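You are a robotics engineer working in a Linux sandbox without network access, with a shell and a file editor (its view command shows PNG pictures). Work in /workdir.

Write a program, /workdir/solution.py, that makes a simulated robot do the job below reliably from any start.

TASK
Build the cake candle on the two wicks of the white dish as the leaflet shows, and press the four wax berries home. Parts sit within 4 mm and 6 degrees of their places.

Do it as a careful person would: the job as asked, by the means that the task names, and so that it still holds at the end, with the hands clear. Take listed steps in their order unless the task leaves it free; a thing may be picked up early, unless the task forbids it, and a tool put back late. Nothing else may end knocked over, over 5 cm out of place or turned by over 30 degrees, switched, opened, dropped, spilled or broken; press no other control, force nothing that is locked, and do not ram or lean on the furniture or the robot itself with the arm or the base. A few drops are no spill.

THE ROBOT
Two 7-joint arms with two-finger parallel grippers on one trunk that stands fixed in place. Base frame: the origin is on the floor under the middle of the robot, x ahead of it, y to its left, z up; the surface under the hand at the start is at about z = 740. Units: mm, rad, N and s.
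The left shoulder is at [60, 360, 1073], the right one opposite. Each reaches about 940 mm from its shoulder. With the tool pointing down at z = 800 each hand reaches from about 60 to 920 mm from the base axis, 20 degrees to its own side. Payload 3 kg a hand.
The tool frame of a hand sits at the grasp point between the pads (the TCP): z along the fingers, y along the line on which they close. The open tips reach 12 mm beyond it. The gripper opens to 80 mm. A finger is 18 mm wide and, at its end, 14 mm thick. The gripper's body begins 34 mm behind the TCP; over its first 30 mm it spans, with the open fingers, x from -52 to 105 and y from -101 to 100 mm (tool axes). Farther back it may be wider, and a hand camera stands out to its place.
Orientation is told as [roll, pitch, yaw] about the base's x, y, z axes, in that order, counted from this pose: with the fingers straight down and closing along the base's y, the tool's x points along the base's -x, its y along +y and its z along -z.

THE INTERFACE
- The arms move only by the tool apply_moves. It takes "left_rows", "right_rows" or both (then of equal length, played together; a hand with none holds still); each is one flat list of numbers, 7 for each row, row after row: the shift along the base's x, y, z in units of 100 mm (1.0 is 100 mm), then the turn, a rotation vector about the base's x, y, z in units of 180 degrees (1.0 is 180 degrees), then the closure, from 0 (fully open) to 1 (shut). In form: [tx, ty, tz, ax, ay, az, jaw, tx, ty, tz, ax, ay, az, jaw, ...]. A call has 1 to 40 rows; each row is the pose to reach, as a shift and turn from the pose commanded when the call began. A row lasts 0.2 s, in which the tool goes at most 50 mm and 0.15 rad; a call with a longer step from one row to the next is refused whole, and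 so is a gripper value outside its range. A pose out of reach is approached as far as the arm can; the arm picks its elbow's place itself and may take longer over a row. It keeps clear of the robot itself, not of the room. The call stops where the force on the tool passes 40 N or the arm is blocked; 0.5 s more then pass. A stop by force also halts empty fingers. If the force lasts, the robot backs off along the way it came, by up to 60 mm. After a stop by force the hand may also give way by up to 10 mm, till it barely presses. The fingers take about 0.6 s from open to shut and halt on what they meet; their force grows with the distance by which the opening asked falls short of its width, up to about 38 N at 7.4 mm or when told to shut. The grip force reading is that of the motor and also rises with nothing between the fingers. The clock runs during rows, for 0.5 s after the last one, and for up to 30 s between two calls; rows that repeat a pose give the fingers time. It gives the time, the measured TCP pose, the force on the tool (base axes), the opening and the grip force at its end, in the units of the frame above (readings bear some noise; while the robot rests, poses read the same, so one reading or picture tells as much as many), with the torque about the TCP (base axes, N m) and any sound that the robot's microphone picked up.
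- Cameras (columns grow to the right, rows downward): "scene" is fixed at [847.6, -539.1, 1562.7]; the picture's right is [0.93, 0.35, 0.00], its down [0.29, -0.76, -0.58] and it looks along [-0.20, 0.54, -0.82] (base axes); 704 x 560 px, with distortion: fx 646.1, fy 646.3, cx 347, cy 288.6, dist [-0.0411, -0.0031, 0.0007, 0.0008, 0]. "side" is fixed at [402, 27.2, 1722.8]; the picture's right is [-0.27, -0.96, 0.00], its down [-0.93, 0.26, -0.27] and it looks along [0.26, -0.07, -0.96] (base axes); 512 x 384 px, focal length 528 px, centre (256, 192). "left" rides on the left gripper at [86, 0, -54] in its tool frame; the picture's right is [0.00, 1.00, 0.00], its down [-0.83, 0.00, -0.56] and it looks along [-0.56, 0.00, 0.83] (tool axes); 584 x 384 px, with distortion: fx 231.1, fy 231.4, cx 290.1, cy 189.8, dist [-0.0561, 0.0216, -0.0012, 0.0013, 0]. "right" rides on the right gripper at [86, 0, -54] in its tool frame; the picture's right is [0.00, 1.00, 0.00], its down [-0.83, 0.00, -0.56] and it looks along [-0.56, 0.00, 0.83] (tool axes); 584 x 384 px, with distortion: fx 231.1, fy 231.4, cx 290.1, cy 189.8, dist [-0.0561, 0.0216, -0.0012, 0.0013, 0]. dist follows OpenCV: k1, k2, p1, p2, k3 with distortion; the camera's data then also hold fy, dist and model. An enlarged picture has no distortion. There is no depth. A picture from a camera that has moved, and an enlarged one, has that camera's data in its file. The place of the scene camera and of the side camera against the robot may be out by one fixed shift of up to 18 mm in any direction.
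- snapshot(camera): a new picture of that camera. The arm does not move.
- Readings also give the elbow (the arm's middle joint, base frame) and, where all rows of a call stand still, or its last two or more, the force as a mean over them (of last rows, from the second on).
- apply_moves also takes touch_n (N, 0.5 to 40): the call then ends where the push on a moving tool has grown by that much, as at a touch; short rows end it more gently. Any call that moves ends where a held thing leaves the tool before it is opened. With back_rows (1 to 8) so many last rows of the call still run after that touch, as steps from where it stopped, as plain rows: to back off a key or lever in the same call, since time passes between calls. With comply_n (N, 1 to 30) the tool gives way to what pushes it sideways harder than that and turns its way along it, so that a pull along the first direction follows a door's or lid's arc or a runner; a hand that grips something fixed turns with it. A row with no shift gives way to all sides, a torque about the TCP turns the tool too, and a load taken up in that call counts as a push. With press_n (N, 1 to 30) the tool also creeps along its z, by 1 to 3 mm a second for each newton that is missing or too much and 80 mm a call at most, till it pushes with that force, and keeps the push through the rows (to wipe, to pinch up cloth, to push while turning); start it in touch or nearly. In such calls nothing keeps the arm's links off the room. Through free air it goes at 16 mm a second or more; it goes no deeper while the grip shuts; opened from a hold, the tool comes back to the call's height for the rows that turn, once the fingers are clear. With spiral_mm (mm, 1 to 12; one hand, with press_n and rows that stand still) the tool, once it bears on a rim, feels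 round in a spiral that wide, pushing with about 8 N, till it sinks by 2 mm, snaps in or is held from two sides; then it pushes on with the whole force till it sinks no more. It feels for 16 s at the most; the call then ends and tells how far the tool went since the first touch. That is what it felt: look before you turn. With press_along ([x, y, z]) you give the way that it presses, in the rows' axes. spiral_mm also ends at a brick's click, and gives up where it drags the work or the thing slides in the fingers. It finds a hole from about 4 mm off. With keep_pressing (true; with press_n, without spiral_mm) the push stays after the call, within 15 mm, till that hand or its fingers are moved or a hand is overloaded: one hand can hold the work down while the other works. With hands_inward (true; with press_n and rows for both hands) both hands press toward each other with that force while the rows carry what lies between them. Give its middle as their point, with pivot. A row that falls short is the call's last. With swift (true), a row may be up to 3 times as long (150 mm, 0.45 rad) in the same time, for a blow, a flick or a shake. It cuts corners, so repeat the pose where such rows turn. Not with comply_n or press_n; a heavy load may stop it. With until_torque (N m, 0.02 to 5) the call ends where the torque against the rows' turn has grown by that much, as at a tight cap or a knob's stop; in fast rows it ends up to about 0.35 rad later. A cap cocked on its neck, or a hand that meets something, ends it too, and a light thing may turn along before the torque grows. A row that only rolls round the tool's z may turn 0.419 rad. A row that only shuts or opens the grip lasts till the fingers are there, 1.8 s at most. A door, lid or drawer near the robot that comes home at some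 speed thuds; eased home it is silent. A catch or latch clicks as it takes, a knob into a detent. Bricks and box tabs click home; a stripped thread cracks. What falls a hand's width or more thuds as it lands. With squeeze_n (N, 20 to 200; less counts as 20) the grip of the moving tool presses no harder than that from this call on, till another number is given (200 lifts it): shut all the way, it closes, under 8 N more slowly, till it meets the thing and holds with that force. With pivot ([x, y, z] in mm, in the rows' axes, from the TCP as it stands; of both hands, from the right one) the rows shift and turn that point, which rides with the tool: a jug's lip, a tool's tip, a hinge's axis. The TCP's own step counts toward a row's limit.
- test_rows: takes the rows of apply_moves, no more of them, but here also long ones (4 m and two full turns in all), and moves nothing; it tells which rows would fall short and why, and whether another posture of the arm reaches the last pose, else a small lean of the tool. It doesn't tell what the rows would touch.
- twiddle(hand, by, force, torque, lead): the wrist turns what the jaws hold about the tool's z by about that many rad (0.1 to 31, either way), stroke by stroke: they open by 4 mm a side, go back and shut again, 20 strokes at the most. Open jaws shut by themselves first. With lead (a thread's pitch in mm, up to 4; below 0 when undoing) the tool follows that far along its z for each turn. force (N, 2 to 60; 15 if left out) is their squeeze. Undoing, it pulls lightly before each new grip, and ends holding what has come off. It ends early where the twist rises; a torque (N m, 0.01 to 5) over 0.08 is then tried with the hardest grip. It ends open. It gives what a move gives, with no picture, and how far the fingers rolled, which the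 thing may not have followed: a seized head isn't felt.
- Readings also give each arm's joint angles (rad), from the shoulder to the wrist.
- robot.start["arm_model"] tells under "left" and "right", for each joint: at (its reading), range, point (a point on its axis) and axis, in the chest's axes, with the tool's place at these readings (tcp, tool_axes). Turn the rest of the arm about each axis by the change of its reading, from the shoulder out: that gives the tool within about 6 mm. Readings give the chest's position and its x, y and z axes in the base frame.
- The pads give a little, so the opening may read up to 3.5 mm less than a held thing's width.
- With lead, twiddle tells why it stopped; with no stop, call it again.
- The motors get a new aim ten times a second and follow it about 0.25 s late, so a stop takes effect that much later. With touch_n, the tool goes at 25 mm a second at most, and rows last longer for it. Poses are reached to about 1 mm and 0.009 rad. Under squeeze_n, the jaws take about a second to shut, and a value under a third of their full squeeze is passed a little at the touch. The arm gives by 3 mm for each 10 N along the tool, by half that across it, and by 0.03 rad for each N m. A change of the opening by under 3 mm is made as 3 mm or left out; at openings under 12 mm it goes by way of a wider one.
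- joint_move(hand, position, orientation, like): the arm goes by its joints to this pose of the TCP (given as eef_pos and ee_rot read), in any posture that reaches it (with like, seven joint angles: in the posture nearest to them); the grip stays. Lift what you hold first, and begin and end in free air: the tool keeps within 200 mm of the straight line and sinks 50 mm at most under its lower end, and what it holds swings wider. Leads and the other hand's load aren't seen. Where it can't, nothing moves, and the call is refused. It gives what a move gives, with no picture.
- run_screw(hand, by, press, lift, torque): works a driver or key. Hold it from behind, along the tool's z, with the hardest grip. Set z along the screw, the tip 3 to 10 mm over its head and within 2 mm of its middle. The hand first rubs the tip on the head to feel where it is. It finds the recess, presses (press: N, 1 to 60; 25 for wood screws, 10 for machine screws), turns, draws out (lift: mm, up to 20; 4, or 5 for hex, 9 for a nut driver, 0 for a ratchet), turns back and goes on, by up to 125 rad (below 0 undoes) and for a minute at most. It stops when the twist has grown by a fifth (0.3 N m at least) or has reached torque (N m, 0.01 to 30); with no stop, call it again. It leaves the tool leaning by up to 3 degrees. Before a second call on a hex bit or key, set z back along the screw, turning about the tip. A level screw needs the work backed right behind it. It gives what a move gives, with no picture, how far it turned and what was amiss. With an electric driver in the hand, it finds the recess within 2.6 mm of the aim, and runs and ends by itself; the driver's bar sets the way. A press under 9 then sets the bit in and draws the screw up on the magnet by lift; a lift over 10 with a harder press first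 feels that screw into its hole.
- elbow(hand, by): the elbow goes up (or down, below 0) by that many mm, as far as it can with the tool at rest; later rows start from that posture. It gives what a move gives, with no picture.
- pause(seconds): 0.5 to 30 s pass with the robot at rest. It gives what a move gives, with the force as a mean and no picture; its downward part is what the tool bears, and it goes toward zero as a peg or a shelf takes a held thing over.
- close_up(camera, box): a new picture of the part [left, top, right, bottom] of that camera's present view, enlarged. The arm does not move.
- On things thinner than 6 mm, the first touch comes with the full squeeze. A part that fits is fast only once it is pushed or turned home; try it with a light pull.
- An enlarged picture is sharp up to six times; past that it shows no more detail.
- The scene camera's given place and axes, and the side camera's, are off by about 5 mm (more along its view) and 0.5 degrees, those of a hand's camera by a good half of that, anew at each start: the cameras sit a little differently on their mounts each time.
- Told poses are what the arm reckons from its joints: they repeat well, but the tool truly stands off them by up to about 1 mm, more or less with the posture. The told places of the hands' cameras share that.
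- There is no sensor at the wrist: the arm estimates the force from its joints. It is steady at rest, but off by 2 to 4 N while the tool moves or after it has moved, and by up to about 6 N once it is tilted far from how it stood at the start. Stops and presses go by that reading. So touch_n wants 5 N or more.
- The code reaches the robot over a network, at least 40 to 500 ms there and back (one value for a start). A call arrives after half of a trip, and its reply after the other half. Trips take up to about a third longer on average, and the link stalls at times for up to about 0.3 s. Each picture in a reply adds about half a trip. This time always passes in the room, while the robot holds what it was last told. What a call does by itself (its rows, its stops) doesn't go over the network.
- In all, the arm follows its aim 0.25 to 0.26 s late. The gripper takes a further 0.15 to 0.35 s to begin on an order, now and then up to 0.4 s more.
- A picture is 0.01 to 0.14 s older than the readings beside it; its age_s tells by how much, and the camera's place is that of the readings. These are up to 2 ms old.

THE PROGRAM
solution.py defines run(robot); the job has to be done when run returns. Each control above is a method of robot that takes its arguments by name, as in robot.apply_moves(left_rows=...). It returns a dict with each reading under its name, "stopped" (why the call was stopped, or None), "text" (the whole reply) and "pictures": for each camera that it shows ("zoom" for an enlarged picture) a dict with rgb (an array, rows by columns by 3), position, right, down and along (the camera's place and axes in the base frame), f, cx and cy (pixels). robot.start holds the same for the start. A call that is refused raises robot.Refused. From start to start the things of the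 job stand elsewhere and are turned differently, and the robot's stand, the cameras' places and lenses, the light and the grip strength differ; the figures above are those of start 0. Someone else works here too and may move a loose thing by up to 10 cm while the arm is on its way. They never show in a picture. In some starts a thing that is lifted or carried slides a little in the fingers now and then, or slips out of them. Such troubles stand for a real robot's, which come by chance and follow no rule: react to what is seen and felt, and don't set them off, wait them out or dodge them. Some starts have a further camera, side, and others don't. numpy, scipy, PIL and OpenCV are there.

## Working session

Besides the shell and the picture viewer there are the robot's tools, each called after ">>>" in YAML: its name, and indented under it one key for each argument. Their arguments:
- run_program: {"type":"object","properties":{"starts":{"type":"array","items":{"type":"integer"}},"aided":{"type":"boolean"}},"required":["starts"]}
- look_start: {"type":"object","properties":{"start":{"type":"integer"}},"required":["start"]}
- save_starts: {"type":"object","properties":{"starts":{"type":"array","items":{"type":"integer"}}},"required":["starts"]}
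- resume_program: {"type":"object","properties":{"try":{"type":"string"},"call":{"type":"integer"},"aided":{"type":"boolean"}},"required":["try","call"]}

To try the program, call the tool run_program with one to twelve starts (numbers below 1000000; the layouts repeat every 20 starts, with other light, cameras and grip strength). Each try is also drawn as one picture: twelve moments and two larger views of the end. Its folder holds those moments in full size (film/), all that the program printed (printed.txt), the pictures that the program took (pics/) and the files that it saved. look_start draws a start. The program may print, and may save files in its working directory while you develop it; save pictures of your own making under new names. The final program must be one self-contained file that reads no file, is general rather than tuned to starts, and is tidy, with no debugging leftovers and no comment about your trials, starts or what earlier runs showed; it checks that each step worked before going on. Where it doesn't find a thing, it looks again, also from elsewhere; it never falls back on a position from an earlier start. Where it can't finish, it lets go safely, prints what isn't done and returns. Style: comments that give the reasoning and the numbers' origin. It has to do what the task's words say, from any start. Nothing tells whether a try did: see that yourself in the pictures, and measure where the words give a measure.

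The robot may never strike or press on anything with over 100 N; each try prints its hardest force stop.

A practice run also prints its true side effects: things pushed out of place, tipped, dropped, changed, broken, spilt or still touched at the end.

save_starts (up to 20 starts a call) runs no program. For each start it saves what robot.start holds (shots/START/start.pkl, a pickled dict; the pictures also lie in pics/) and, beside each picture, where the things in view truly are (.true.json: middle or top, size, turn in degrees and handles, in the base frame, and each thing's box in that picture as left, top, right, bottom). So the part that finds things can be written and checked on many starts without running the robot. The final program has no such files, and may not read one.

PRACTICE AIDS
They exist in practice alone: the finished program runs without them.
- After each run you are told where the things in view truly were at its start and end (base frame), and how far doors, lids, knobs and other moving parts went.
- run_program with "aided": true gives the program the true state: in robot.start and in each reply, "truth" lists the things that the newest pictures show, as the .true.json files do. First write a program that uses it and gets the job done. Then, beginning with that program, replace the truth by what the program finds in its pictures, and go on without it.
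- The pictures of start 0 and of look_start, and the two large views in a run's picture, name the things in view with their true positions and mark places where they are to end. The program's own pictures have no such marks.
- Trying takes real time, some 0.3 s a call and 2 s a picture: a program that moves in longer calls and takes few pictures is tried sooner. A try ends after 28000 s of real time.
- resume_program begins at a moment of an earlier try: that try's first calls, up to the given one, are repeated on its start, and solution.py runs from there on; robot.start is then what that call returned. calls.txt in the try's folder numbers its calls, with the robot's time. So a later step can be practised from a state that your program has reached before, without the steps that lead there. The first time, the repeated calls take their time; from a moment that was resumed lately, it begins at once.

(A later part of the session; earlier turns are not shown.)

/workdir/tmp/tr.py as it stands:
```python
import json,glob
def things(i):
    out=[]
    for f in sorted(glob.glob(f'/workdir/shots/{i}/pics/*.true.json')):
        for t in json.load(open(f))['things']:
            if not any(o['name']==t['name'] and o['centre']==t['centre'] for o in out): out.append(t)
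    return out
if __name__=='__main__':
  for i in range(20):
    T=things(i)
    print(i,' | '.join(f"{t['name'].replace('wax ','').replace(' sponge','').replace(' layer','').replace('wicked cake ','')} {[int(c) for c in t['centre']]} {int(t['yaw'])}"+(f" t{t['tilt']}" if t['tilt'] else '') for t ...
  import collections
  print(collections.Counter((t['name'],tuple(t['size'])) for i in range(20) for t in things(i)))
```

View /workdir/tmp/sc2.png

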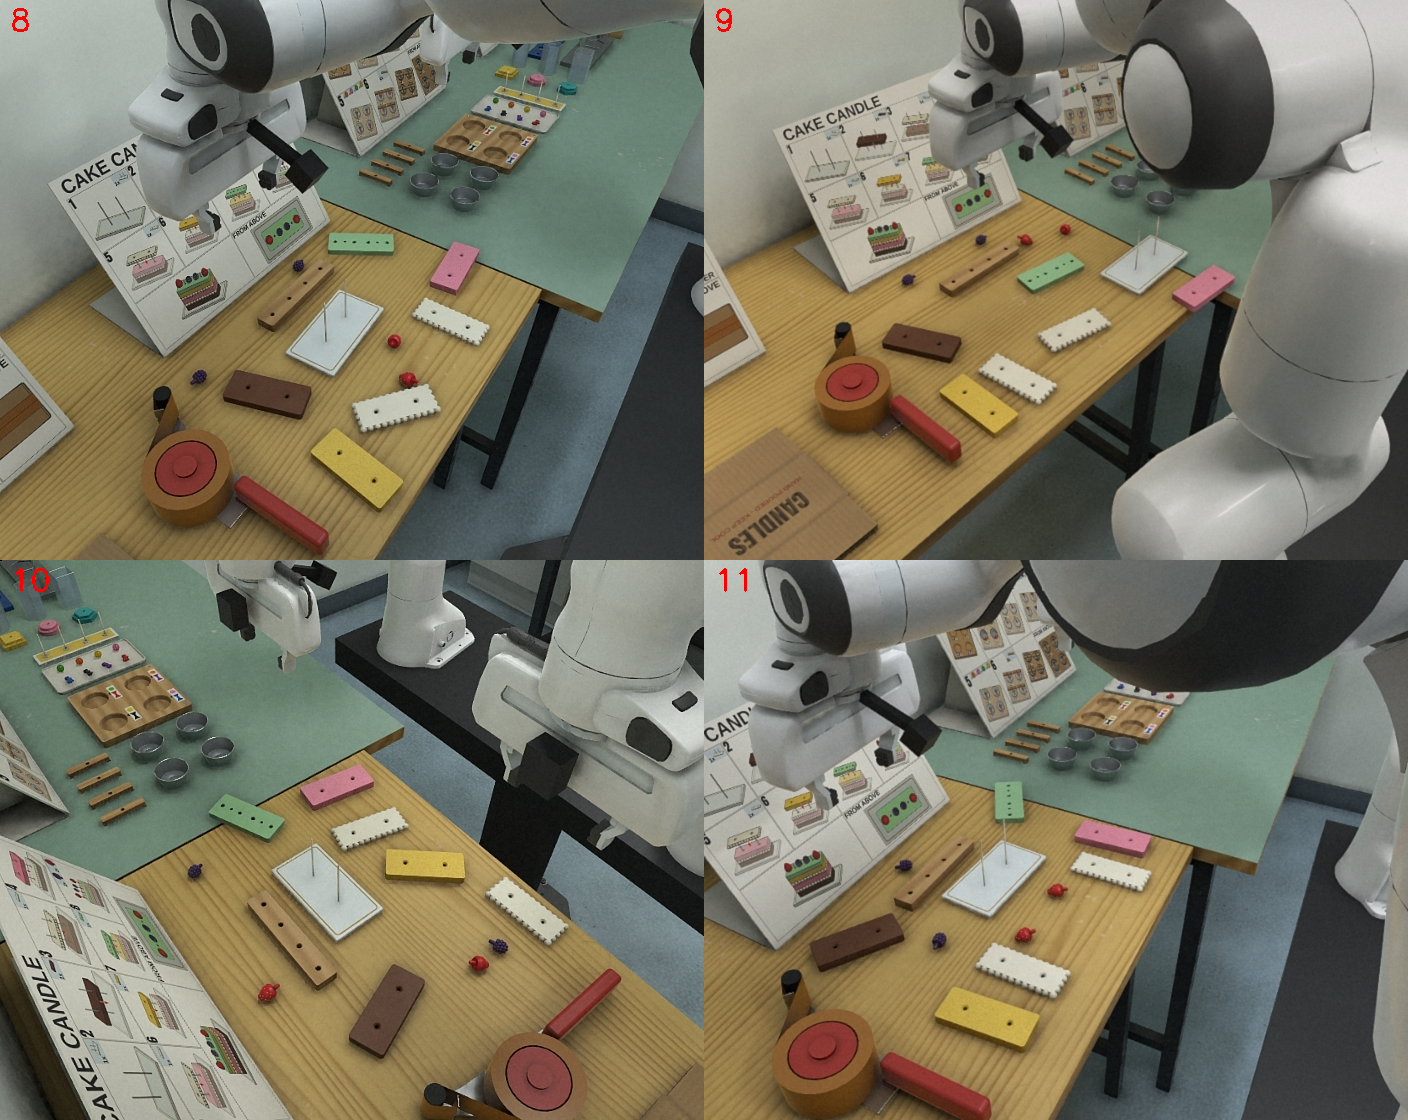

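View /workdir/tmp/sc3.png

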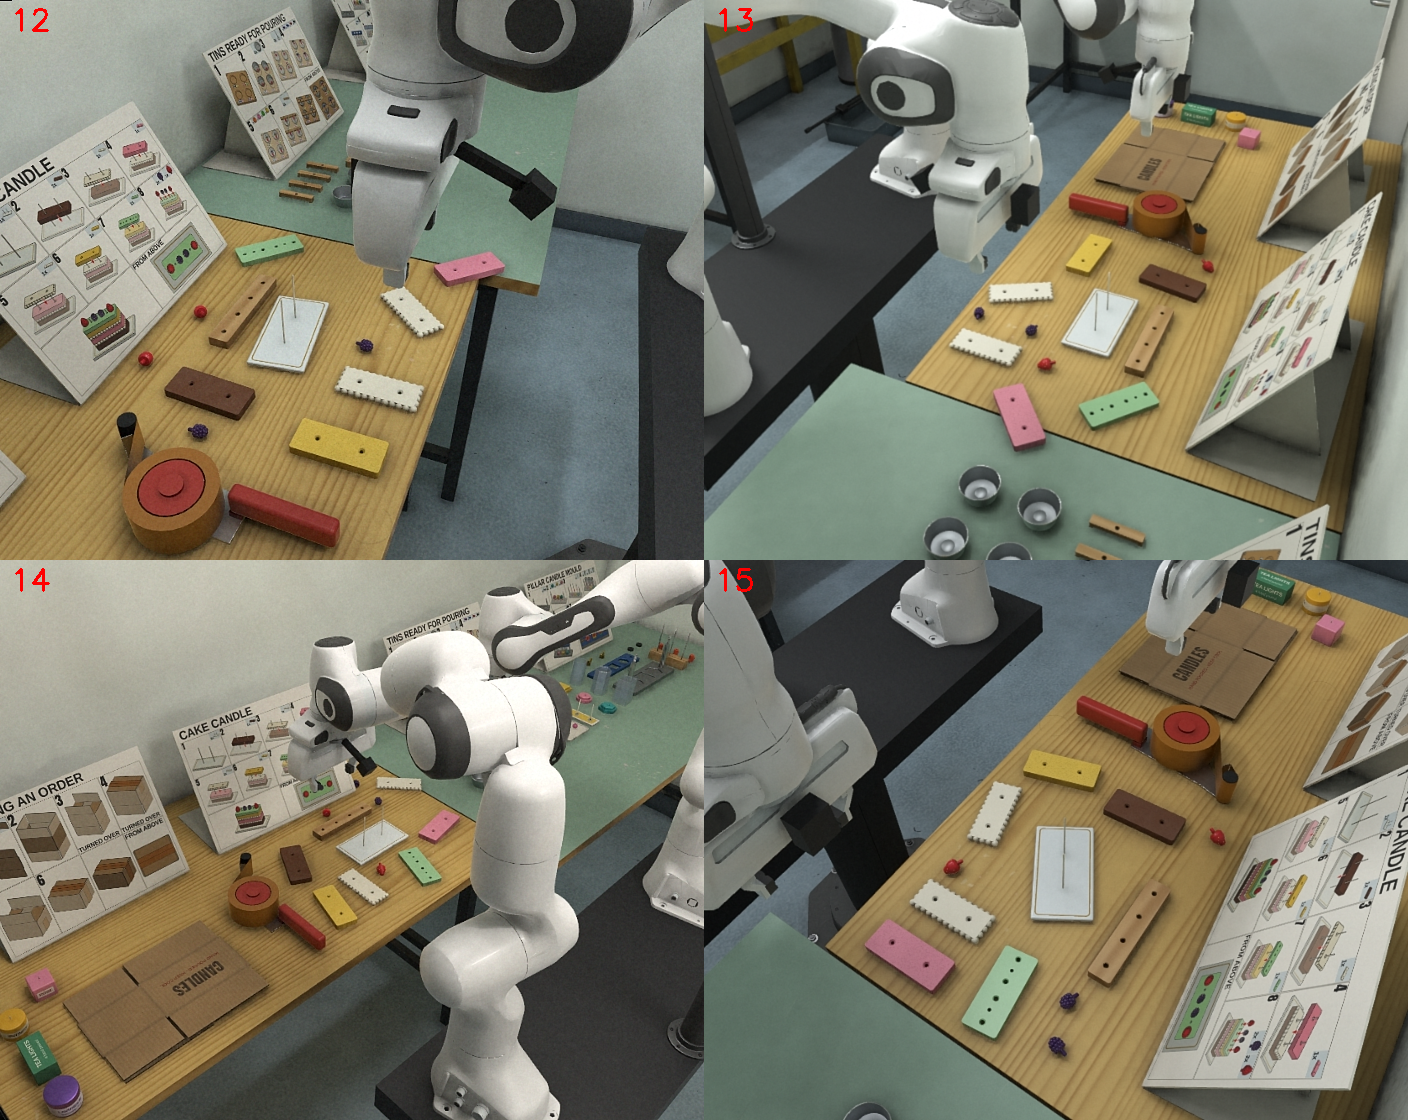

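View /workdir/tmp/sc4.png

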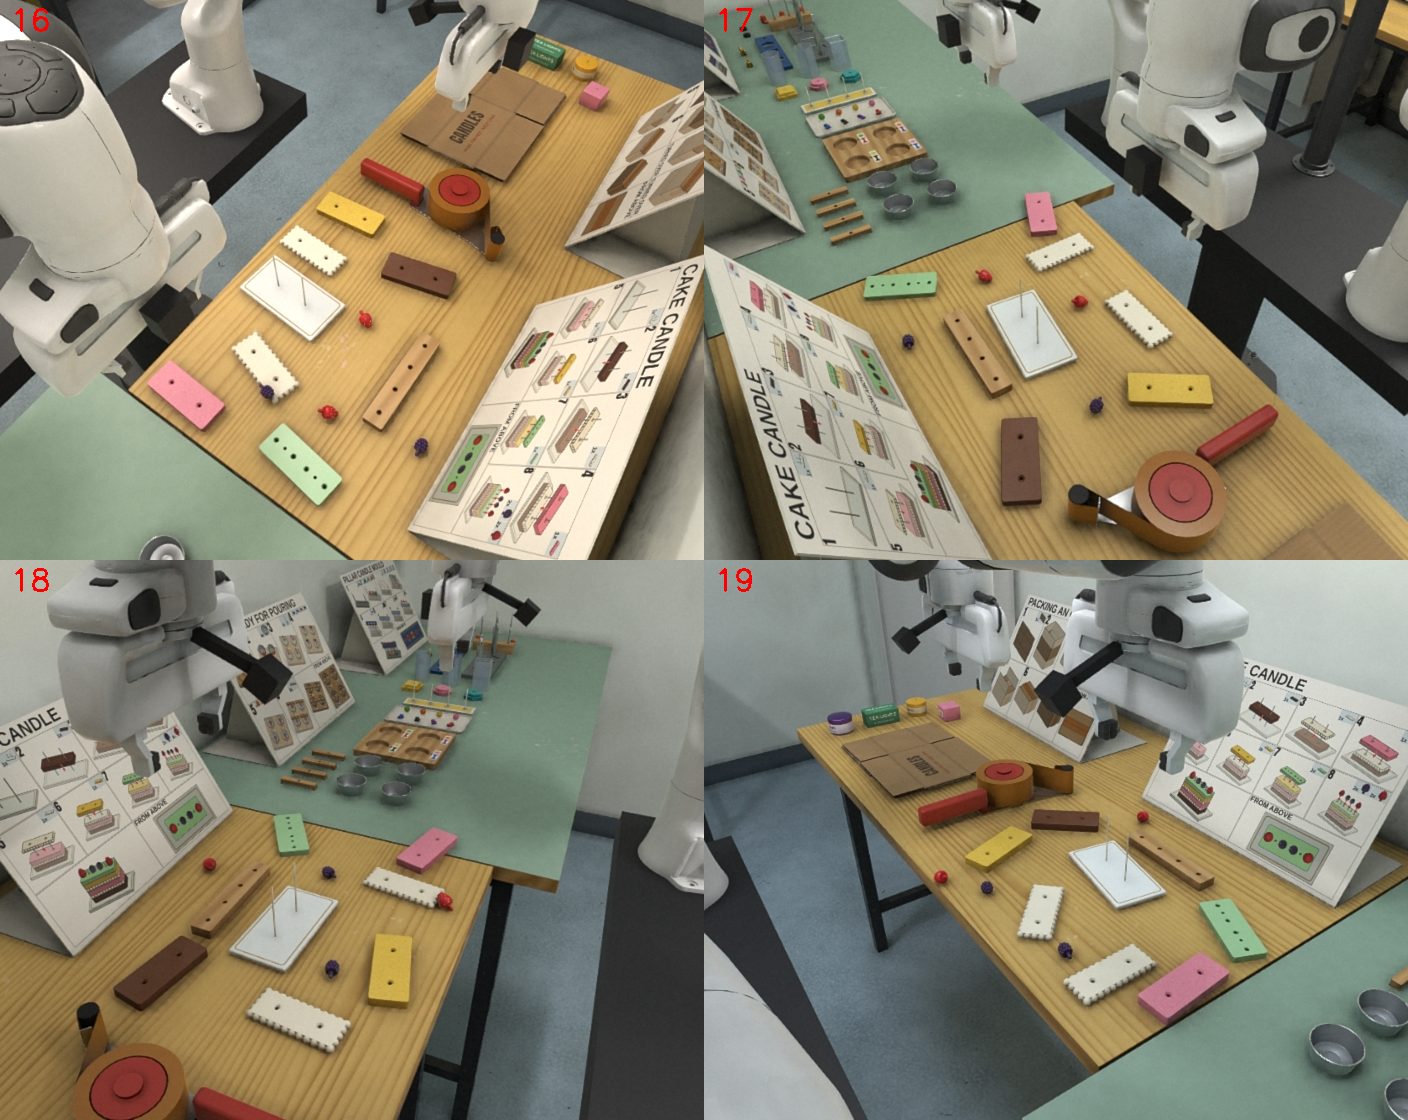

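>>> look_start:
  start: 1

```text
t: 0.0
left_eef_pos: [531.2, 126.9, 1119.6]
left_ee_rot: [0.0, 0.0, 0.002]
left_wrist_force: [0.0, 0.0, 0.0]
left_moment: [0.0, 0.0, 0.0]
left_gripper_width: 80.1
left_finger_force: 0.1
left_joint angles: [0.363, -0.098, 0.094, 2.058, 0.01, 1.183, 0.452]
left_elbow: [105.1, 335.0, 1396.1]
right_eef_pos: [471.8, -367.9, 1055.7]
right_ee_rot: [0.0, -0.002, 0.004]
right_wrist_force: [0.0, 0.0, 0.0]
right_moment: [0.0, 0.0, 0.0]
right_gripper_width: 80.1
right_finger_force: 0.0
right_joint angles: [-0.03, -0.396, 0.01, 2.525, 0.003, 1.011, -0.026]
right_elbow: [14.2, -357.7, 1396.0]
chest position: [0.0, -0.0, 1073.2]
chest axes: [[1.0, 0.0004, 0.0], [-0.0004, 1.0, 0.0], [0.0, 0.0, 1.0]]
pictures: runs/002_start1/pics/000_scene.png, runs/002_start1/pics/000_right.png, runs/002_start1/pics/000_left.png, runs/002_start1/pics/000_side.png
```

View /workdir/runs/002_start1/pics/000_scene.png

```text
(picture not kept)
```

```bash
cd /workdir; python3 - <<'E'
import sys; sys.path.insert(0,'tmp')
from tr import things
import collections
c=collections.Counter()
for i in range(20):
    for t in things(i):
        c[(t['name'],str(t.get('size')),tuple(t.keys()))]+=1
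for k,v in c.items(): print(v,k)
for t in things(0): 
    if 'size' not in t: print(t)
for i in range(20):
    print(i,[(t['name'],t['centre'],t['yaw']) for t in things(i) if 'tape' in t['name']])
E
cat > solution.py <<'E'
import numpy as np, cv2
from scipy.spatial.transform import Rotation as Rot
def run(robot):
    s=robot.start
    def go(hand,p,q,cur,jaw=0):
        p0=np.array(cur[hand+'_eef_pos']); r0=Rot.from_euler('xyz',cur[hand+'_ee_rot'])
        r1=Rot.from_euler('xyz',q); rv=(r1*r0.inv()).as_rotvec(); d=np.array(p)-p0
        n=int(max(np.linalg.norm(d)/40,np.linalg.norm(rv)/0.12))+1
        rows=[]
        for k in range(1,n+1): rows+=list(d*k/n/100)+list(rv*k/n/np.pi)+[jaw]
        r=robot.apply_moves(**{hand+'_rows':rows}); print(r['text']); print(list(r.keys()), list(r['pictures']))
        return r
    r=go('left',[530,400,1100],[0,0,0],s)
    r=go('right',[600,-10,1000],[0,-0.5,0],r)
    r=robot.snapshot(camera='right'); print(r['text'])
    for b in [[150,100,434,290],[190,120,290,200]]:
        z=robot.close_up(camera='right',box=b); print(z['text']); print({k:(v.shape if k=='rgb' else v) for k,v in z['pictures']['zoom'].items()})
    z=robot.close_up(camera='side',box=[10,0,280,140]); print(z['text'])
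    r=go('right',[635,-15,900],[0,0,0],r)
    z=robot.close_up(camera='right',box=[190,100,390,250]); print(z['text'])
    r=go('right',[780,-212,800],[0,0,0],r)
    z=robot.close_up(camera='right',box=[240,140,340,240]); print(z['text'])
    r=go('right',[838,-196,800],[0,0,0],r)
    z=robot.close_up(camera='right',box=[240,140,340,240]); print(z['text'])
    r=go('right',[681,-266,810],[0,0,0],r)
    z=robot.close_up(camera='right',box=[170,100,410,260]); print(z['text'])
    r=go('right',[681,-266,900],[0,0,0],r)
E
```

```text
20 ('wicked cake dish', '[162.0, 88.0, 95.0]', ('name', 'centre', 'size', 'yaw', 'tilt', 'foot_top_z', 'box'))
20 ('brown wax sponge', '[120.0, 50.0, 14.0]', ('name', 'centre', 'size', 'yaw', 'tilt', 'foot_top_z', 'box'))
38 ('wax cream layer', '[120.0, 50.0, 10.0]', ('name', 'centre', 'size', 'yaw', 'tilt', 'foot_top_z', 'box'))
16 ('pink wax sponge', '[120.0, 50.0, 14.0]', ('name', 'centre', 'size', 'yaw', 'tilt', 'foot_top_z', 'box'))
20 ('yellow wax sponge', '[120.0, 50.0, 14.0]', ('name', 'centre', 'size', 'yaw', 'tilt', 'foot_top_z', 'box'))
20 ('green wax icing', '[120.0, 50.0, 11.0]', ('name', 'centre', 'size', 'yaw', 'tilt', 'foot_top_z', 'box'))
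37 ('wax strawberry', '[20.0, 20.0, 32.0]', ('name', 'centre', 'size', 'yaw', 'tilt', 'foot_top_z', 'box'))
38 ('wax blackberry', '[19.0, 19.0, 28.0]', ('name', 'centre', 'size', 'yaw', 'tilt', 'foot_top_z', 'box'))
19 ('red tape gun', '[307.0, 125.0, 58.0]', ('name', 'centre', 'size', 'yaw', 'tilt', 'foot_top_z', 'handles', 'box'))
8 ('berry block', '[172.0, 34.0, 16.0]', ('name', 'centre', 'size', 'yaw', 'tilt', 'foot_top_z', 'box'))
34 ('unwicked tin', '[57.0, 57.0, 26.0]', ('name', 'centre', 'size', 'yaw', 'tilt', 'foot_top_z'))
18 ('unwicked tin', '[57.0, 57.0, 26.0]', ('name', 'centre', 'size', 'yaw', 'tilt', 'foot_top_z', 'box'))
4 ('pink wax sponge', '[120.0, 50.0, 14.0]', ('name', 'centre', 'size', 'yaw', 'tilt', 'foot_top_z'))
2 ('wax blackberry', '[19.0, 19.0, 28.0]', ('name', 'centre', 'size', 'yaw', 'tilt', 'foot_top_z'))
4 ('brown carton right wall', 'None', ('name', 'centre', 'moves', 'axis', 'pivot', 'now', 'shut_open', 'box'))
4 ('brown carton right bottom flap', 'None', ('name', 'centre', 'handles', 'moves', 'axis', 'pivot', 'now', 'shut_open', 'box'))
4 ('brown carton right top flap', 'None', ('name', 'centre', 'handles', 'moves', 'axis', 'pivot', 'now', 'shut_open', 'box'))
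2 ('brown carton back wall', 'None', ('name', 'centre', 'moves', 'axis', 'pivot', 'now', 'shut_open', 'box'))
3 ('wick bar', '[76.0, 14.0, 11.0]', ('name', 'centre', 'size', 'yaw', 'tilt', 'foot_top_z', 'box'))
3 ('wax strawberry', '[20.0, 20.0, 32.0]', ('name', 'centre', 'size', 'yaw', 'tilt', 'foot_top_z'))
2 ('cake candle leaflet', '[420.0, 193.0, 265.0]', ('name', 'centre', 'size', 'yaw', 'tilt', 'foot_top_z', 'box'))
2 ('wax cream layer', '[120.0, 50.0, 10.0]', ('name', 'centre', 'size', 'yaw', 'tilt', 'foot_top_z'))
0 [('red tape gun', [604.0, 325.0, 769.0], 0.0)]
1 [('red tape gun', [653.0, 276.0, 769.0], 0.0)]
2 [('red tape gun', [603.0, 476.0, 769.0], 0.0)]
3 [('red tape gun', [554.0, 425.0, 769.0], 0.0)]
4 [('red tape gun', [603.0, 326.0, 769.0], 0.0)]
5 [('red tape gun', [603.0, 326.0, 769.0], 0.0)]
6 [('red tape gun', [554.0, 375.0, 769.0], 0.0)]
7 [('red tape gun', [604.0, 475.0, 769.0], 0.0)]
8 [('red tape gun', [553.0, 376.0, 769.0], 0.0)]
9 []
10 [('red tape gun', [553.0, 426.0, 769.0], 0.0)]
11 [('red tape gun', [554.0, 275.0, 769.0], 0.0)]
12 [('red tape gun', [653.0, 376.0, 769.0], 0.0)]
13 [('red tape gun', [554.0, 375.0, 769.0], 0.0)]
14 [('red tape gun', [603.0, 376.0, 769.0], 0.0)]
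15 [('red tape gun', [553.0, 276.0, 769.0], 0.0)]
16 [('red tape gun', [554.0, 375.0, 769.0], 0.0)]
17 [('red tape gun', [554.0, 425.0, 769.0], 0.0)]
18 [('red tape gun', [554.0, 375.0, 769.0], 0.0)]
19 [('red tape gun', [604.0, 325.0, 769.0], 0.0)]
```

>>> run_program:
  starts: [0]

```text
start 0: the program crashed; ended at 6 s after 6 calls; force stops 0; side effects: none; picture: runs/003_start0/film.png
truly, at the start (base frame, mm): wicked cake dish middle [635.0, -15.0, 787.0], turned -90.0 degrees; brown wax sponge middle [675.0, 143.0, 747.0], turned -164.0 degrees; wax cream layer middle [677.0, -152.0, 745.0], turned -174.0 degrees; pink wax sponge middle [466.0, -216.0, 747.0], turned -151.0 degrees; wax cream layer middle [454.0, -44.0, 745.0], turned -114.0 degrees; yellow wax sponge middle [528.0, 162.0, 747.0], turned 119.0 degrees; green wax icing middle [681.0, -266.0, 746.0], turned 72.0 degrees; wax strawberry middle [831.0, 9.0, 750.0], turned 8.0 degrees; wax blackberry middle [775.0, 60.0, 749.0], turned -116.0 degrees; wax blackberry middle [770.0, -212.0, 749.0], turned 177.0 degrees; wax strawberry middle [838.0, -196.0, 750.0], turned -179.0 degrees; red tape gun middle [604.0, 325.0, 769.0], turned 0.0 degrees; berry block middle [740.0, -15.0, 748.0], turned -90.0 degrees; unwicked tin middle [620.0, -408.0, 753.0], turned -90.0 degrees; unwicked tin middle [712.0, -408.0, 753.0], turned -90.0 degrees; unwicked tin middle [620.0, -500.0, 753.0], turned -90.0 degrees
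truly, at the end (base frame, mm): wicked cake dish middle [635.0, -15.0, 787.0], turned -90.0 degrees; brown wax sponge middle [675.0, 143.0, 747.0], turned -164.0 degrees; wax cream layer middle [677.0, -152.0, 745.0], turned -174.0 degrees; pink wax sponge middle [466.0, -216.0, 747.0], turned -151.0 degrees; wax cream layer middle [454.0, -44.0, 745.0], turned -114.0 degrees; yellow wax sponge middle [528.0, 162.0, 747.0], turned 119.0 degrees; green wax icing middle [681.0, -266.0, 746.0], turned 72.0 degrees; wax strawberry middle [831.0, 9.0, 750.0], turned 8.0 degrees; wax blackberry middle [775.0, 60.0, 749.0], turned -116.0 degrees; wax blackberry middle [770.0, -212.0, 749.0], turned 177.0 degrees; wax strawberry middle [838.0, -196.0, 750.0], turned -179.0 degrees; berry block middle [740.0, -15.0, 748.0], turned -90.0 degrees; red tape gun middle [604.0, 325.0, 769.0], turned 0.0 degrees; brown carton right bottom flap middle [490.0, 505.0, 744.0], turned to -0.0 degrees (shut 90.0, open 0.0); brown carton right wall middle [570.0, 505.0, 744.0], turned to 2.0 degrees (shut 90.0, open 0.0); brown carton back wall middle [570.0, 535.0, 750.0], turned to 178.0 degrees (shut 90.0, open 0.0)
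truly, parts that move: brown carton right bottom flap turns from 90 (shut) to 0 (open) degrees: -0 at the start, -0 to -0 on the way, -0 at the end; brown carton right wall turns from 90 (shut) to 0 (open) degrees: 2 at the start, 2 to 2 on the way, 2 at the end; brown carton back wall turns from 90 (shut) to 0 (open) degrees: 178 at the start, 178 to 178 on the way, 178 at the end
ow', "left joints allow a turn about the tool's z of", 'chest position', 'chest axes', 'pictures'] []
t: 4.7
left_eef_pos: [529.3, 400.4, 1099.9]
left_ee_rot: [0.0, 0.0, -0.002]
left_wrist_force: [-0.4, -0.2, -0.7]
left_moment: [0.21, -0.12, 0.15]
left_gripper_width: 80.0
left_finger_force: 0.1
left_joint angles: [0.113, -0.255, -0.185, 2.271, -0.052, 1.122, -0.045]
left_elbow: [60.0, 375.0, 1399.1]
right_eef_pos: [599.7, -9.3, 1000.3]
right_ee_rot: [0.0, -0.499, 0.0]
right_wrist_force: [0.4, -1.7, 0.3]
right_moment: [0.28, 0.07, 0.24]
right_gripper_width: 80.0
right_finger_force: 0.1
right_joint angles: [0.349, 0.232, 0.251, 2.084, -0.712, 0.51, 1.157]
right_elbow: [195.0, -289.0, 1361.9]
right joints allow a turn about the tool's z of: [0.873, -4.887]
chest position: [-0.3, 0.1, 1073.2]
chest axes: [[1.0, 0.0001, 0.0001], [-0.0001, 1.0, 0.0001], [-0.0001, -0.0001, 1.0]]
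['stopped', 'text', 't', 'left_eef_pos', 'left_ee_rot', 'left_wrist_force', 'left_moment', 'left_gripper_width', 'left_finger_force', 'left_joint angles', 'left_elbow', 'right_eef_pos', 'right_ee_rot', 'right_wrist_force', 'right_moment', 'right_gripper_width', 'right_finger_force', 'right_joint angles', 'right_elbow', "right joints allow a turn about the tool's z of", 'chest position', 'chest axes', 'pictures'] []
taken
1.97 times; it has an f, cx and cy of its own
{'position': array([ 499.4,  -10.1, 1006.1]), 'right': array([ 1.7e-03,  1.0e+00, -3.0e-04]), 'down': array([ 4.569e-01, -5.000e-04,  8.895e-01]), 'along': array([ 0.8895, -0.0017, -0.4569]), 'f': 456.4, 'cx': 288.9, 'cy': 181.2, 'age_s': 0.042, 'rgb': (385, 584, 3)}
4.75 times; it has an f, cx and cy of its own
{'position': array([ 499.5,  -10.2, 1006.1]), 'right': array([ 1.8e-03,  1.0e+00, -3.0e-04]), 'down': array([ 4.570e-01, -7.000e-04,  8.895e-01]), 'along': array([ 0.8895, -0.0018, -0.457 ]), 'f': 1098.5, 'cx': 533.7, 'cy': 335.9, 'age_s': 0.043, 'rgb': (385, 584, 3)}
1.90 times; it has an f, cx and cy of its own
Traceback (most recent call last):
  File "solution.py", line 19, in run
    r=go('right',[635,-15,900],[0,0,0],r)
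  File "solution.py", line 6, in go
    p0=np.array(cur[hand+'_eef_pos']); r0=Rot.from_euler('xyz',cur[hand+'_ee_rot'])
                ~~~^^^^^^^^^^^^^^^^^
KeyError: 'right_eef_pos'
```

```bash
cd /workdir; sed -i "s/r=robot.snapshot(camera='right'); print(r\['text'\])/z=robot.snapshot(camera='right'); print(z)/" solution.py; sed -i "s/; print(r\['text'\]); print(list(r.keys()), list(r\['pictures'\]))//" solution.py; sed -i "s/print(z)/print(list(z))/" solution.py; ls runs/003_start0 runs/003_start0/pics; cat runs/003_start0/calls.txt | cut -c1-200
```

```text
runs/003_start0:
calls.txt
film
film.png
pics
printed.txt
solution.py

runs/003_start0/pics:
000_left.json
000_left.png
000_right.json
000_right.png
000_scene.json
000_scene.png
000_side.json
000_side.png
003_right.json
003_right.png
004_zoom.json
004_zoom.png
005_zoom.json
005_zoom.png
007_zoom.json
007_zoom.png
1 2.2 s apply_moves
2 4.7 s apply_moves
3 4.8 s snapshot
4 5.0 s close_up
5 5.2 s close_up
6 5.4 s close_up
```

>>> run_program:
  starts: [0]

```text
start 0: the program ran to its end; ended at 17 s after 15 calls; force stops 0; side effects: none; picture: runs/004_start0/film.png
truly, at the start (base frame, mm): wicked cake dish middle [635.0, -15.0, 787.0], turned -90.0 degrees; brown wax sponge middle [675.0, 143.0, 747.0], turned -164.0 degrees; wax cream layer middle [677.0, -152.0, 745.0], turned -174.0 degrees; pink wax sponge middle [466.0, -216.0, 747.0], turned -151.0 degrees; wax cream layer middle [454.0, -44.0, 745.0], turned -114.0 degrees; yellow wax sponge middle [528.0, 162.0, 747.0], turned 119.0 degrees; green wax icing middle [681.0, -266.0, 746.0], turned 72.0 degrees; wax strawberry middle [831.0, 9.0, 750.0], turned 8.0 degrees; wax blackberry middle [775.0, 60.0, 749.0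], turned -116.0 degrees; wax blackberry middle [770.0, -212.0, 749.0], turned 177.0 degrees; wax strawberry middle [838.0, -196.0, 750.0], turned -179.0 degrees; red tape gun middle [604.0, 325.0, 769.0], turned 0.0 degrees; berry block middle [740.0, -15.0, 748.0], turned -90.0 degrees; unwicked tin middle [620.0, -408.0, 753.0], turned -90.0 degrees; unwicked tin middle [712.0, -408.0, 753.0], turned -90.0 degrees; unwicked tin middle [620.0, -500.0, 753.0], turned -90.0 degrees
truly, at the end (base frame, mm): wicked cake dish middle [635.0, -15.0, 787.0], turned -90.0 degrees; brown wax sponge middle [675.0, 143.0, 747.0], turned -164.0 degrees; wax cream layer middle [677.0, -152.0, 745.0], turned -174.0 degrees; pink wax sponge middle [466.0, -216.0, 747.0], turned -151.0 degrees; wax cream layer middle [454.0, -44.0, 745.0], turned -114.0 degrees; yellow wax sponge middle [528.0, 162.0, 747.0], turned 119.0 degrees; green wax icing middle [681.0, -266.0, 746.0], turned 72.0 degrees; wax strawberry middle [831.0, 9.0, 750.0], turned 8.0 degrees; wax blackberry middle [775.0, 60.0, 749.0], turned -116.0 degrees; wax blackberry middle [770.0, -212.0, 749.0], turned 177.0 degrees; wax strawberry middle [838.0, -196.0, 750.0], turned -179.0 degrees; unwicked tin middle [712.0, -408.0, 753.0], turned -90.0 degrees; unwicked tin middle [620.0, -408.0, 753.0], turned -90.0 degrees; wick bar middle [817.0, -388.0, 745.0], turned 0.0 degrees; wick bar middle [817.0, -436.0, 745.0], turned 0.0 degrees; unwicked tin middle [712.0, -500.0, 753.0], turned -90.0 degrees
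truly, parts that move: brown carton right bottom flap turns from 90 (shut) to 0 (open) degrees: -0 at the start, -0 to -0 on the way, -0 at the end; brown carton right wall turns from 90 (shut) to 0 (open) degrees: 2 at the start, 2 to 2 on the way, 2 at the end; brown carton back wall turns from 90 (shut) to 0 (open) degrees: 178 at the start, 178 to 178 on the way, 178 at the end
['stopped', 'text', 'taken', 'pictures']
1.97 times; it has an f, cx and cy of its own
{'position': array([ 499.8,  -11.9, 1006.2]), 'right': array([-0.0018,  1.    , -0.002 ]), 'down': array([0.4557, 0.0026, 0.8902]), 'along': array([ 8.902e-01,  6.000e-04, -4.557e-01]), 'f': 456.4, 'cx': 288.9, 'cy': 181.2, 'age_s': 0.044, 'rgb': (385, 584, 3)}
4.75 times; it has an f, cx and cy of its own
{'position': array([ 499.7,  -11.9, 1006.2]), 'right': array([-0.0018,  1.    , -0.0021]), 'down': array([0.4557, 0.0026, 0.8901]), 'along': array([ 8.901e-01,  6.000e-04, -4.557e-01]), 'f': 1098.5, 'cx': 533.7, 'cy': 335.9, 'age_s': 0.035, 'rgb': (385, 584, 3)}
1.90 times; it has an f, cx and cy of its own
2.53 times; it has an f, cx and cy of its own
3.83 times; it has an f, cx and cy of its own
3.83 times; it has an f, cx and cy of its own
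2.36 times; it has an f, cx and cy of its own
```

```bash
cd /workdir/runs/004_start0/pics; ls; python3 -c "
import cv2,glob,numpy as np
fs=sorted(glob.glob('*zoom.png')); ims=[cv2.imread(f) for f in fs]; print(fs,[i.shape for i in ims])
a=cv2.rotate(ims[0],cv2.ROTATE_180); a=cv2.resize(a,None,fx=2,fy=2,interpolation=cv2.INTER_CUBIC); cv2.imwrite('/workdir/tmp/a.png',a)
def pad(i): 
    o=np.zeros((390,590,3),np.uint8); i=i[:390,:590]; o[:i.shape[0],:i.shape[1]]=i; return o
p=[pad(i) for i in ims[1:]]
cv2.imwrite('/workdir/tmp/b.png',np.vstack([np.hstack(p[0:2]),np.hstack(p[2:4]),np.hstack(p[4:6])]))
"
```

```text
000_left.json
000_left.png
000_right.json
000_right.png
000_scene.json
000_scene.png
000_side.json
000_side.png
004_right.json
004_right.png
005_zoom.json
005_zoom.png
006_zoom.json
006_zoom.png
007_zoom.json
007_zoom.png
009_zoom.json
009_zoom.png
012_zoom.json
012_zoom.png
014_zoom.json
014_zoom.png
016_zoom.json
016_zoom.png
['005_zoom.png', '006_zoom.png', '007_zoom.png', '009_zoom.png', '012_zoom.png', '014_zoom.png', '016_zoom.png'] [(385, 584, 3), (385, 584, 3), (384, 512, 3), (385, 584, 3), (385, 584, 3), (385, 584, 3), (385, 584, 3)]
```

View /workdir/tmp/a.png

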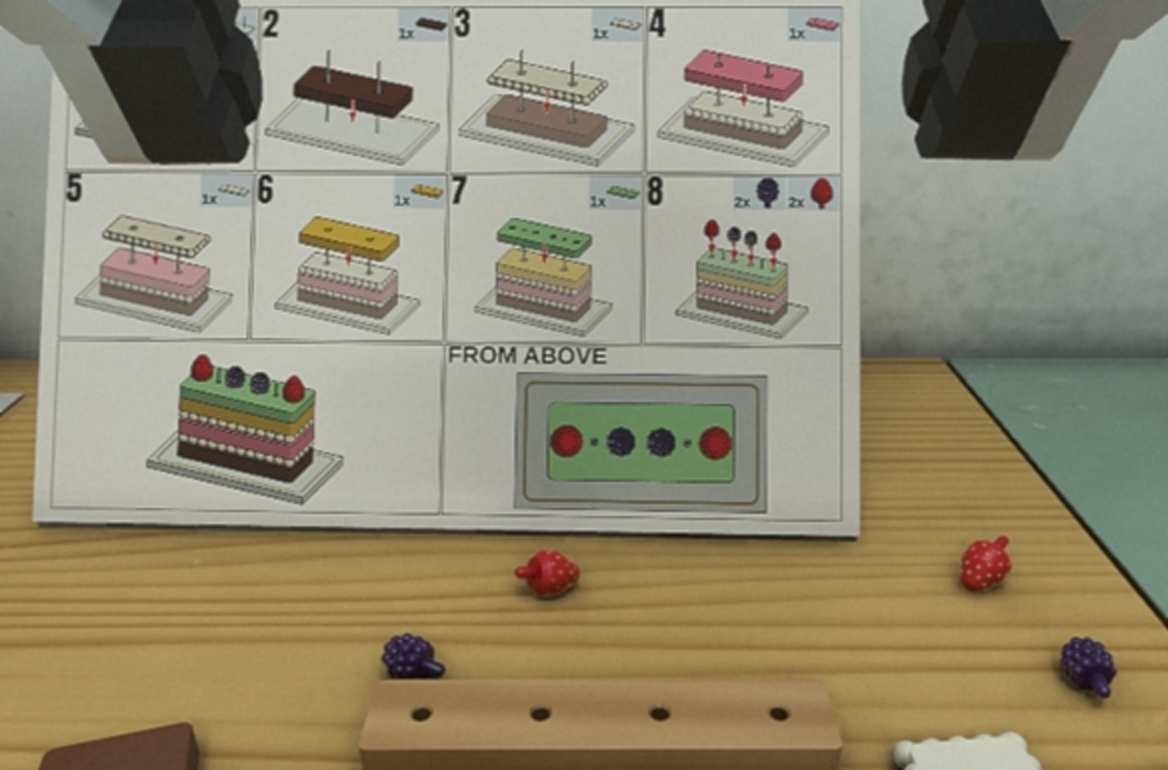

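View /workdir/tmp/b.png

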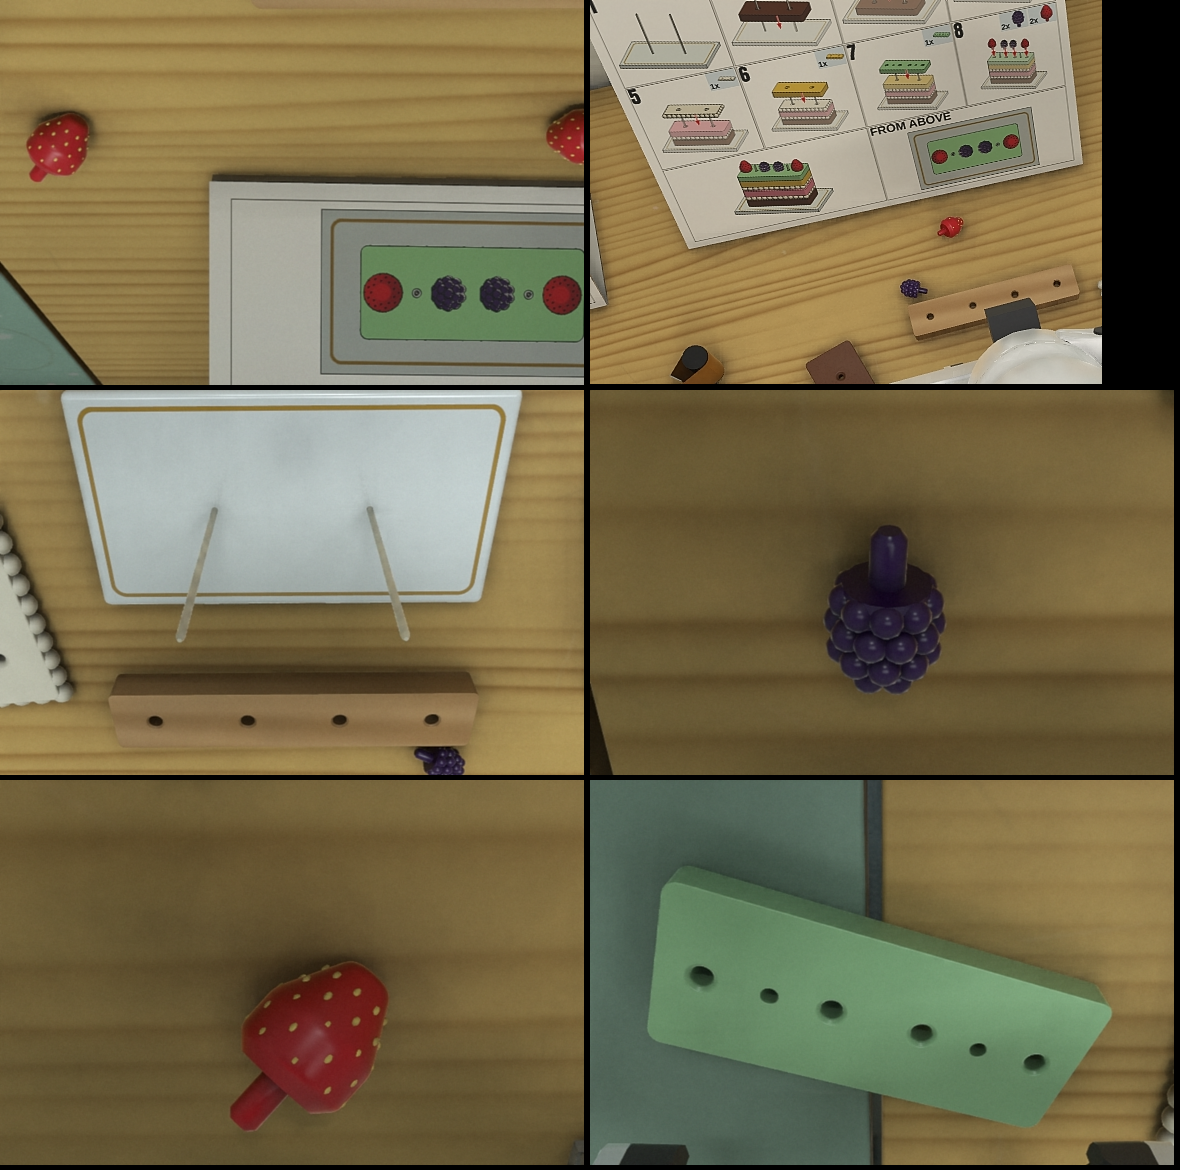

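```bash
cd /workdir; cat > plib.py <<'E'
import numpy as np, cv2, pickle
from scipy.spatial.transform import Rotation as Rot
R0=np.diag([-1.,1,-1])
def pose(p,yaw=0,pitch=0,roll=0):
    T=np.eye(4); T[:3,:3]=Rot.from_euler('xyz',[roll,pitch,yaw],degrees=True).as_matrix()@R0; T[:3,3]=p; return T
class P:
    def __init__(s,robot):
        s.r=robot; s.cur=robot.start; s.jaw={h:1-robot.start[h+'_gripper_width']/80 for h in('left','right')}; s.log=[]
        s.jaw={h:min(1,max(0,round(v,2))) for h,v in s.jaw.items()}
    def T(s,h):
        T=np.eye(4); T[:3,:3]=Rot.from_euler('xyz',s.cur[h+'_ee_rot']).as_matrix()@R0; T[:3,3]=s.cur[h+'_eef_pos']; return T
    def rows(s,h,T,step=40,jaw=None,n=None,hold=0):
        T0=s.T(h); rv=Rot.from_matrix(T[:3,:3]@T0[:3,:3].T).as_rotvec(); d=T[:3,3]-T0[:3,3]
        n=n or int(max(np.linalg.norm(d)/step,np.linalg.norm(rv)/0.12))+1
        if jaw is not None: s.jaw[h]=jaw
        rows=[]
        for k in list(range(1,n+1))+[n]*hold: rows+=list(d*k/n/100)+list(rv*k/n/np.pi)+[s.jaw[h]]
        return [float(v) for v in rows]
    def go(s,h,T,step=40,jaw=None,hold=0,say=True,**kw):
        s.cur=s.r.apply_moves(**{h+'_rows':s.rows(h,T,step,jaw,hold=hold)},**kw)
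        E=s.T(h); c=s.cur
        if say: print(h,'t',c['t'],'err',np.round(E[:3,3]-T[:3,3],1),np.round(np.degrees(Rot.from_matrix(E[:3,:3]@T[:3,:3].T).as_rotvec()),2),'F',c[h+'_wrist_force'],'w',c[h+'_gripper_width'],c[h+'_finger_force'],c['stopped'] or '',{k:v for k,v in c.items() if 'sound' in k or 'heard' in k} or '')
        return s.cur
    def grip(s,h,w,**kw):
        s.jaw[h]=1-w/80
        s.cur=s.r.apply_moves(**{h+'_rows':[0,0,0,0,0,0,s.jaw[h]]},**kw); c=s.cur
        print(h,'grip',c[h+'_gripper_width'],c[h+'_finger_force'],c[h+'_wrist_force'],c['stopped'] or '')
    def shot(s,cam,box=None,tag=''):
        r=s.r.snapshot(camera=cam) if box is None else s.r.close_up(camera=cam,box=[int(round(b)) for b in box])
        p=dict(list(r['pictures'].values())[0]); p['tag']=tag; p['cam']=cam; p['T']={h:s.T(h) for h in('left','right')}; p['w']={h:s.cur[h+'_gripper_width'] for h in('left','right')}
        s.log.append(p); pickle.dump(s.log,open('log.pkl','wb')); return p
    def look(s,h,X,half,tag=''):
        c=s.r.start['pictures'].get(h) if s.r.start.get('pictures') else None
        f,cx,cy=(c['f'],c['cx'],c['cy']) if c and c['rgb'].shape[0]==384 else (231,291,191)
        q=np.linalg.inv(s.T(h))@np.r_[X,1]; q=q[:3]-[86,0,-54]
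        z=q@[-.56,0,.83]; u=cx+f*q[1]/z; v=cy+f*(q@[-.83,0,-.56])/z; r=half*f/z
        return s.shot(h,[max(0,u-r*1.52),max(0,v-r),min(584,u+r*1.52),min(384,v+r)],tag)
def campose(eye,at,up=(0,0,1)):
    "tool pose whose camera is at eye and looks at at"
    a=np.array(at,float)-eye; a/=np.linalg.norm(a); d=np.array(up,float)-a*(a@up); d/=np.linalg.norm(d); d=-d
    d=-d; r=np.cross(d,a)
    C=np.array([[0,1,0],[-.829,0,-.559],[-.559,0,.829]]).T
    R=Rot.from_matrix(np.c_[r,d,a]@C.T).as_matrix()
    T=np.eye(4); T[:3,:3]=R; T[:3,3]=np.array(eye)-R@[86,0,-54]; return T
E
cat > solution.py <<'E'
import sys; sys.path.insert(0,'/workdir')
from plib import *
def run(robot):
    p=P(robot)
    p.go('left',pose([550,130,1000]))
    T=pose([550,-150,1000],90,-56); T[:3,3]+=np.array([550,-260,1040])-(T@[86,0,-54,1])[:3]
    p.go('right',T); print(p.cur['text'])
    p.look('right',[520,130,1070],110,'side')
    p.look('right',[550,130,1020],40,'sidef')
    p.go('left',pose([550,130,1000],-90)); 
    p.look('right',[550,130,1070],110,'back')
    p.look('right',[550,130,1020],45,'backf')
    p.grip('left',0)
    p.look('right',[550,130,1020],40,'shut')
    p.shot('left',None,'own shut')
    p.grip('left',20)
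    p.shot('left',[220,210,360,310],'own20')
    p.go('left',pose([550,130,1000],-45)); 
    p.look('right',[550,130,1040],60,'obl')
    for d in [.3,.3,.3,-.3,-.3,-.3,1,-1]:
        p.cur=robot.apply_moves(left_rows=[d/100,0,0,0,0,0,.75]); print(d,p.cur['left_eef_pos'],p.cur['left_ee_rot'])
    for d in [.3,.3,.3,-.3,-.3,-.3,1,-1]:
        p.cur=robot.apply_moves(left_rows=[0,d/100,0,0,0,0,.75]); print(d,p.cur['left_eef_pos'],p.cur['left_ee_rot'])
    print(robot.pause(seconds=1)['left_eef_pos'])
    print(robot.test_rows(left_rows=[4,0,-2,0,0,0,0]))
    print(robot.test_rows(left_rows=[1,0,-1,0,0,0,0]))
E
cat > tmp/sheet.py <<'E'
import pickle,sys,cv2,numpy as np,glob
def sheet(ims,out,cols=2,w=584,h=385,tags=None):
    P=[]
    for k,i in enumerate(ims):
        s=min(w/i.shape[1],h/i.shape[0]); i=cv2.resize(i,None,fx=s,fy=s,interpolation=cv2.INTER_AREA if s<1 else cv2.INTER_CUBIC)
        o=np.zeros((h,w,3),np.uint8); i=i[:h,:w]; o[:i.shape[0],:i.shape[1]]=i
        if tags: cv2.putText(o,tags[k],(3,14),0,.5,(255,255,0),1)
        P.append(o)
    while len(P)%cols: P.append(P[0]*0)
    cv2.imwrite(out,np.vstack([np.hstack(P[k:k+cols]) for k in range(0,len(P),cols)])[:,:,::-1])
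if __name__=='__main__':
    L=pickle.load(open(sys.argv[1]+'/log.pkl','rb')); cols=int(sys.argv[2]); w=int(sys.argv[3])
    idx=eval(sys.argv[4]) if len(sys.argv)>4 else range(len(L))
    sheet([L[i]['rgb'] for i in idx],'/workdir/tmp/s.png',cols,w,int(w*385/584),[f"{i} {L[i]['tag']}" for i in idx])
E
```

```text
(no output)
```

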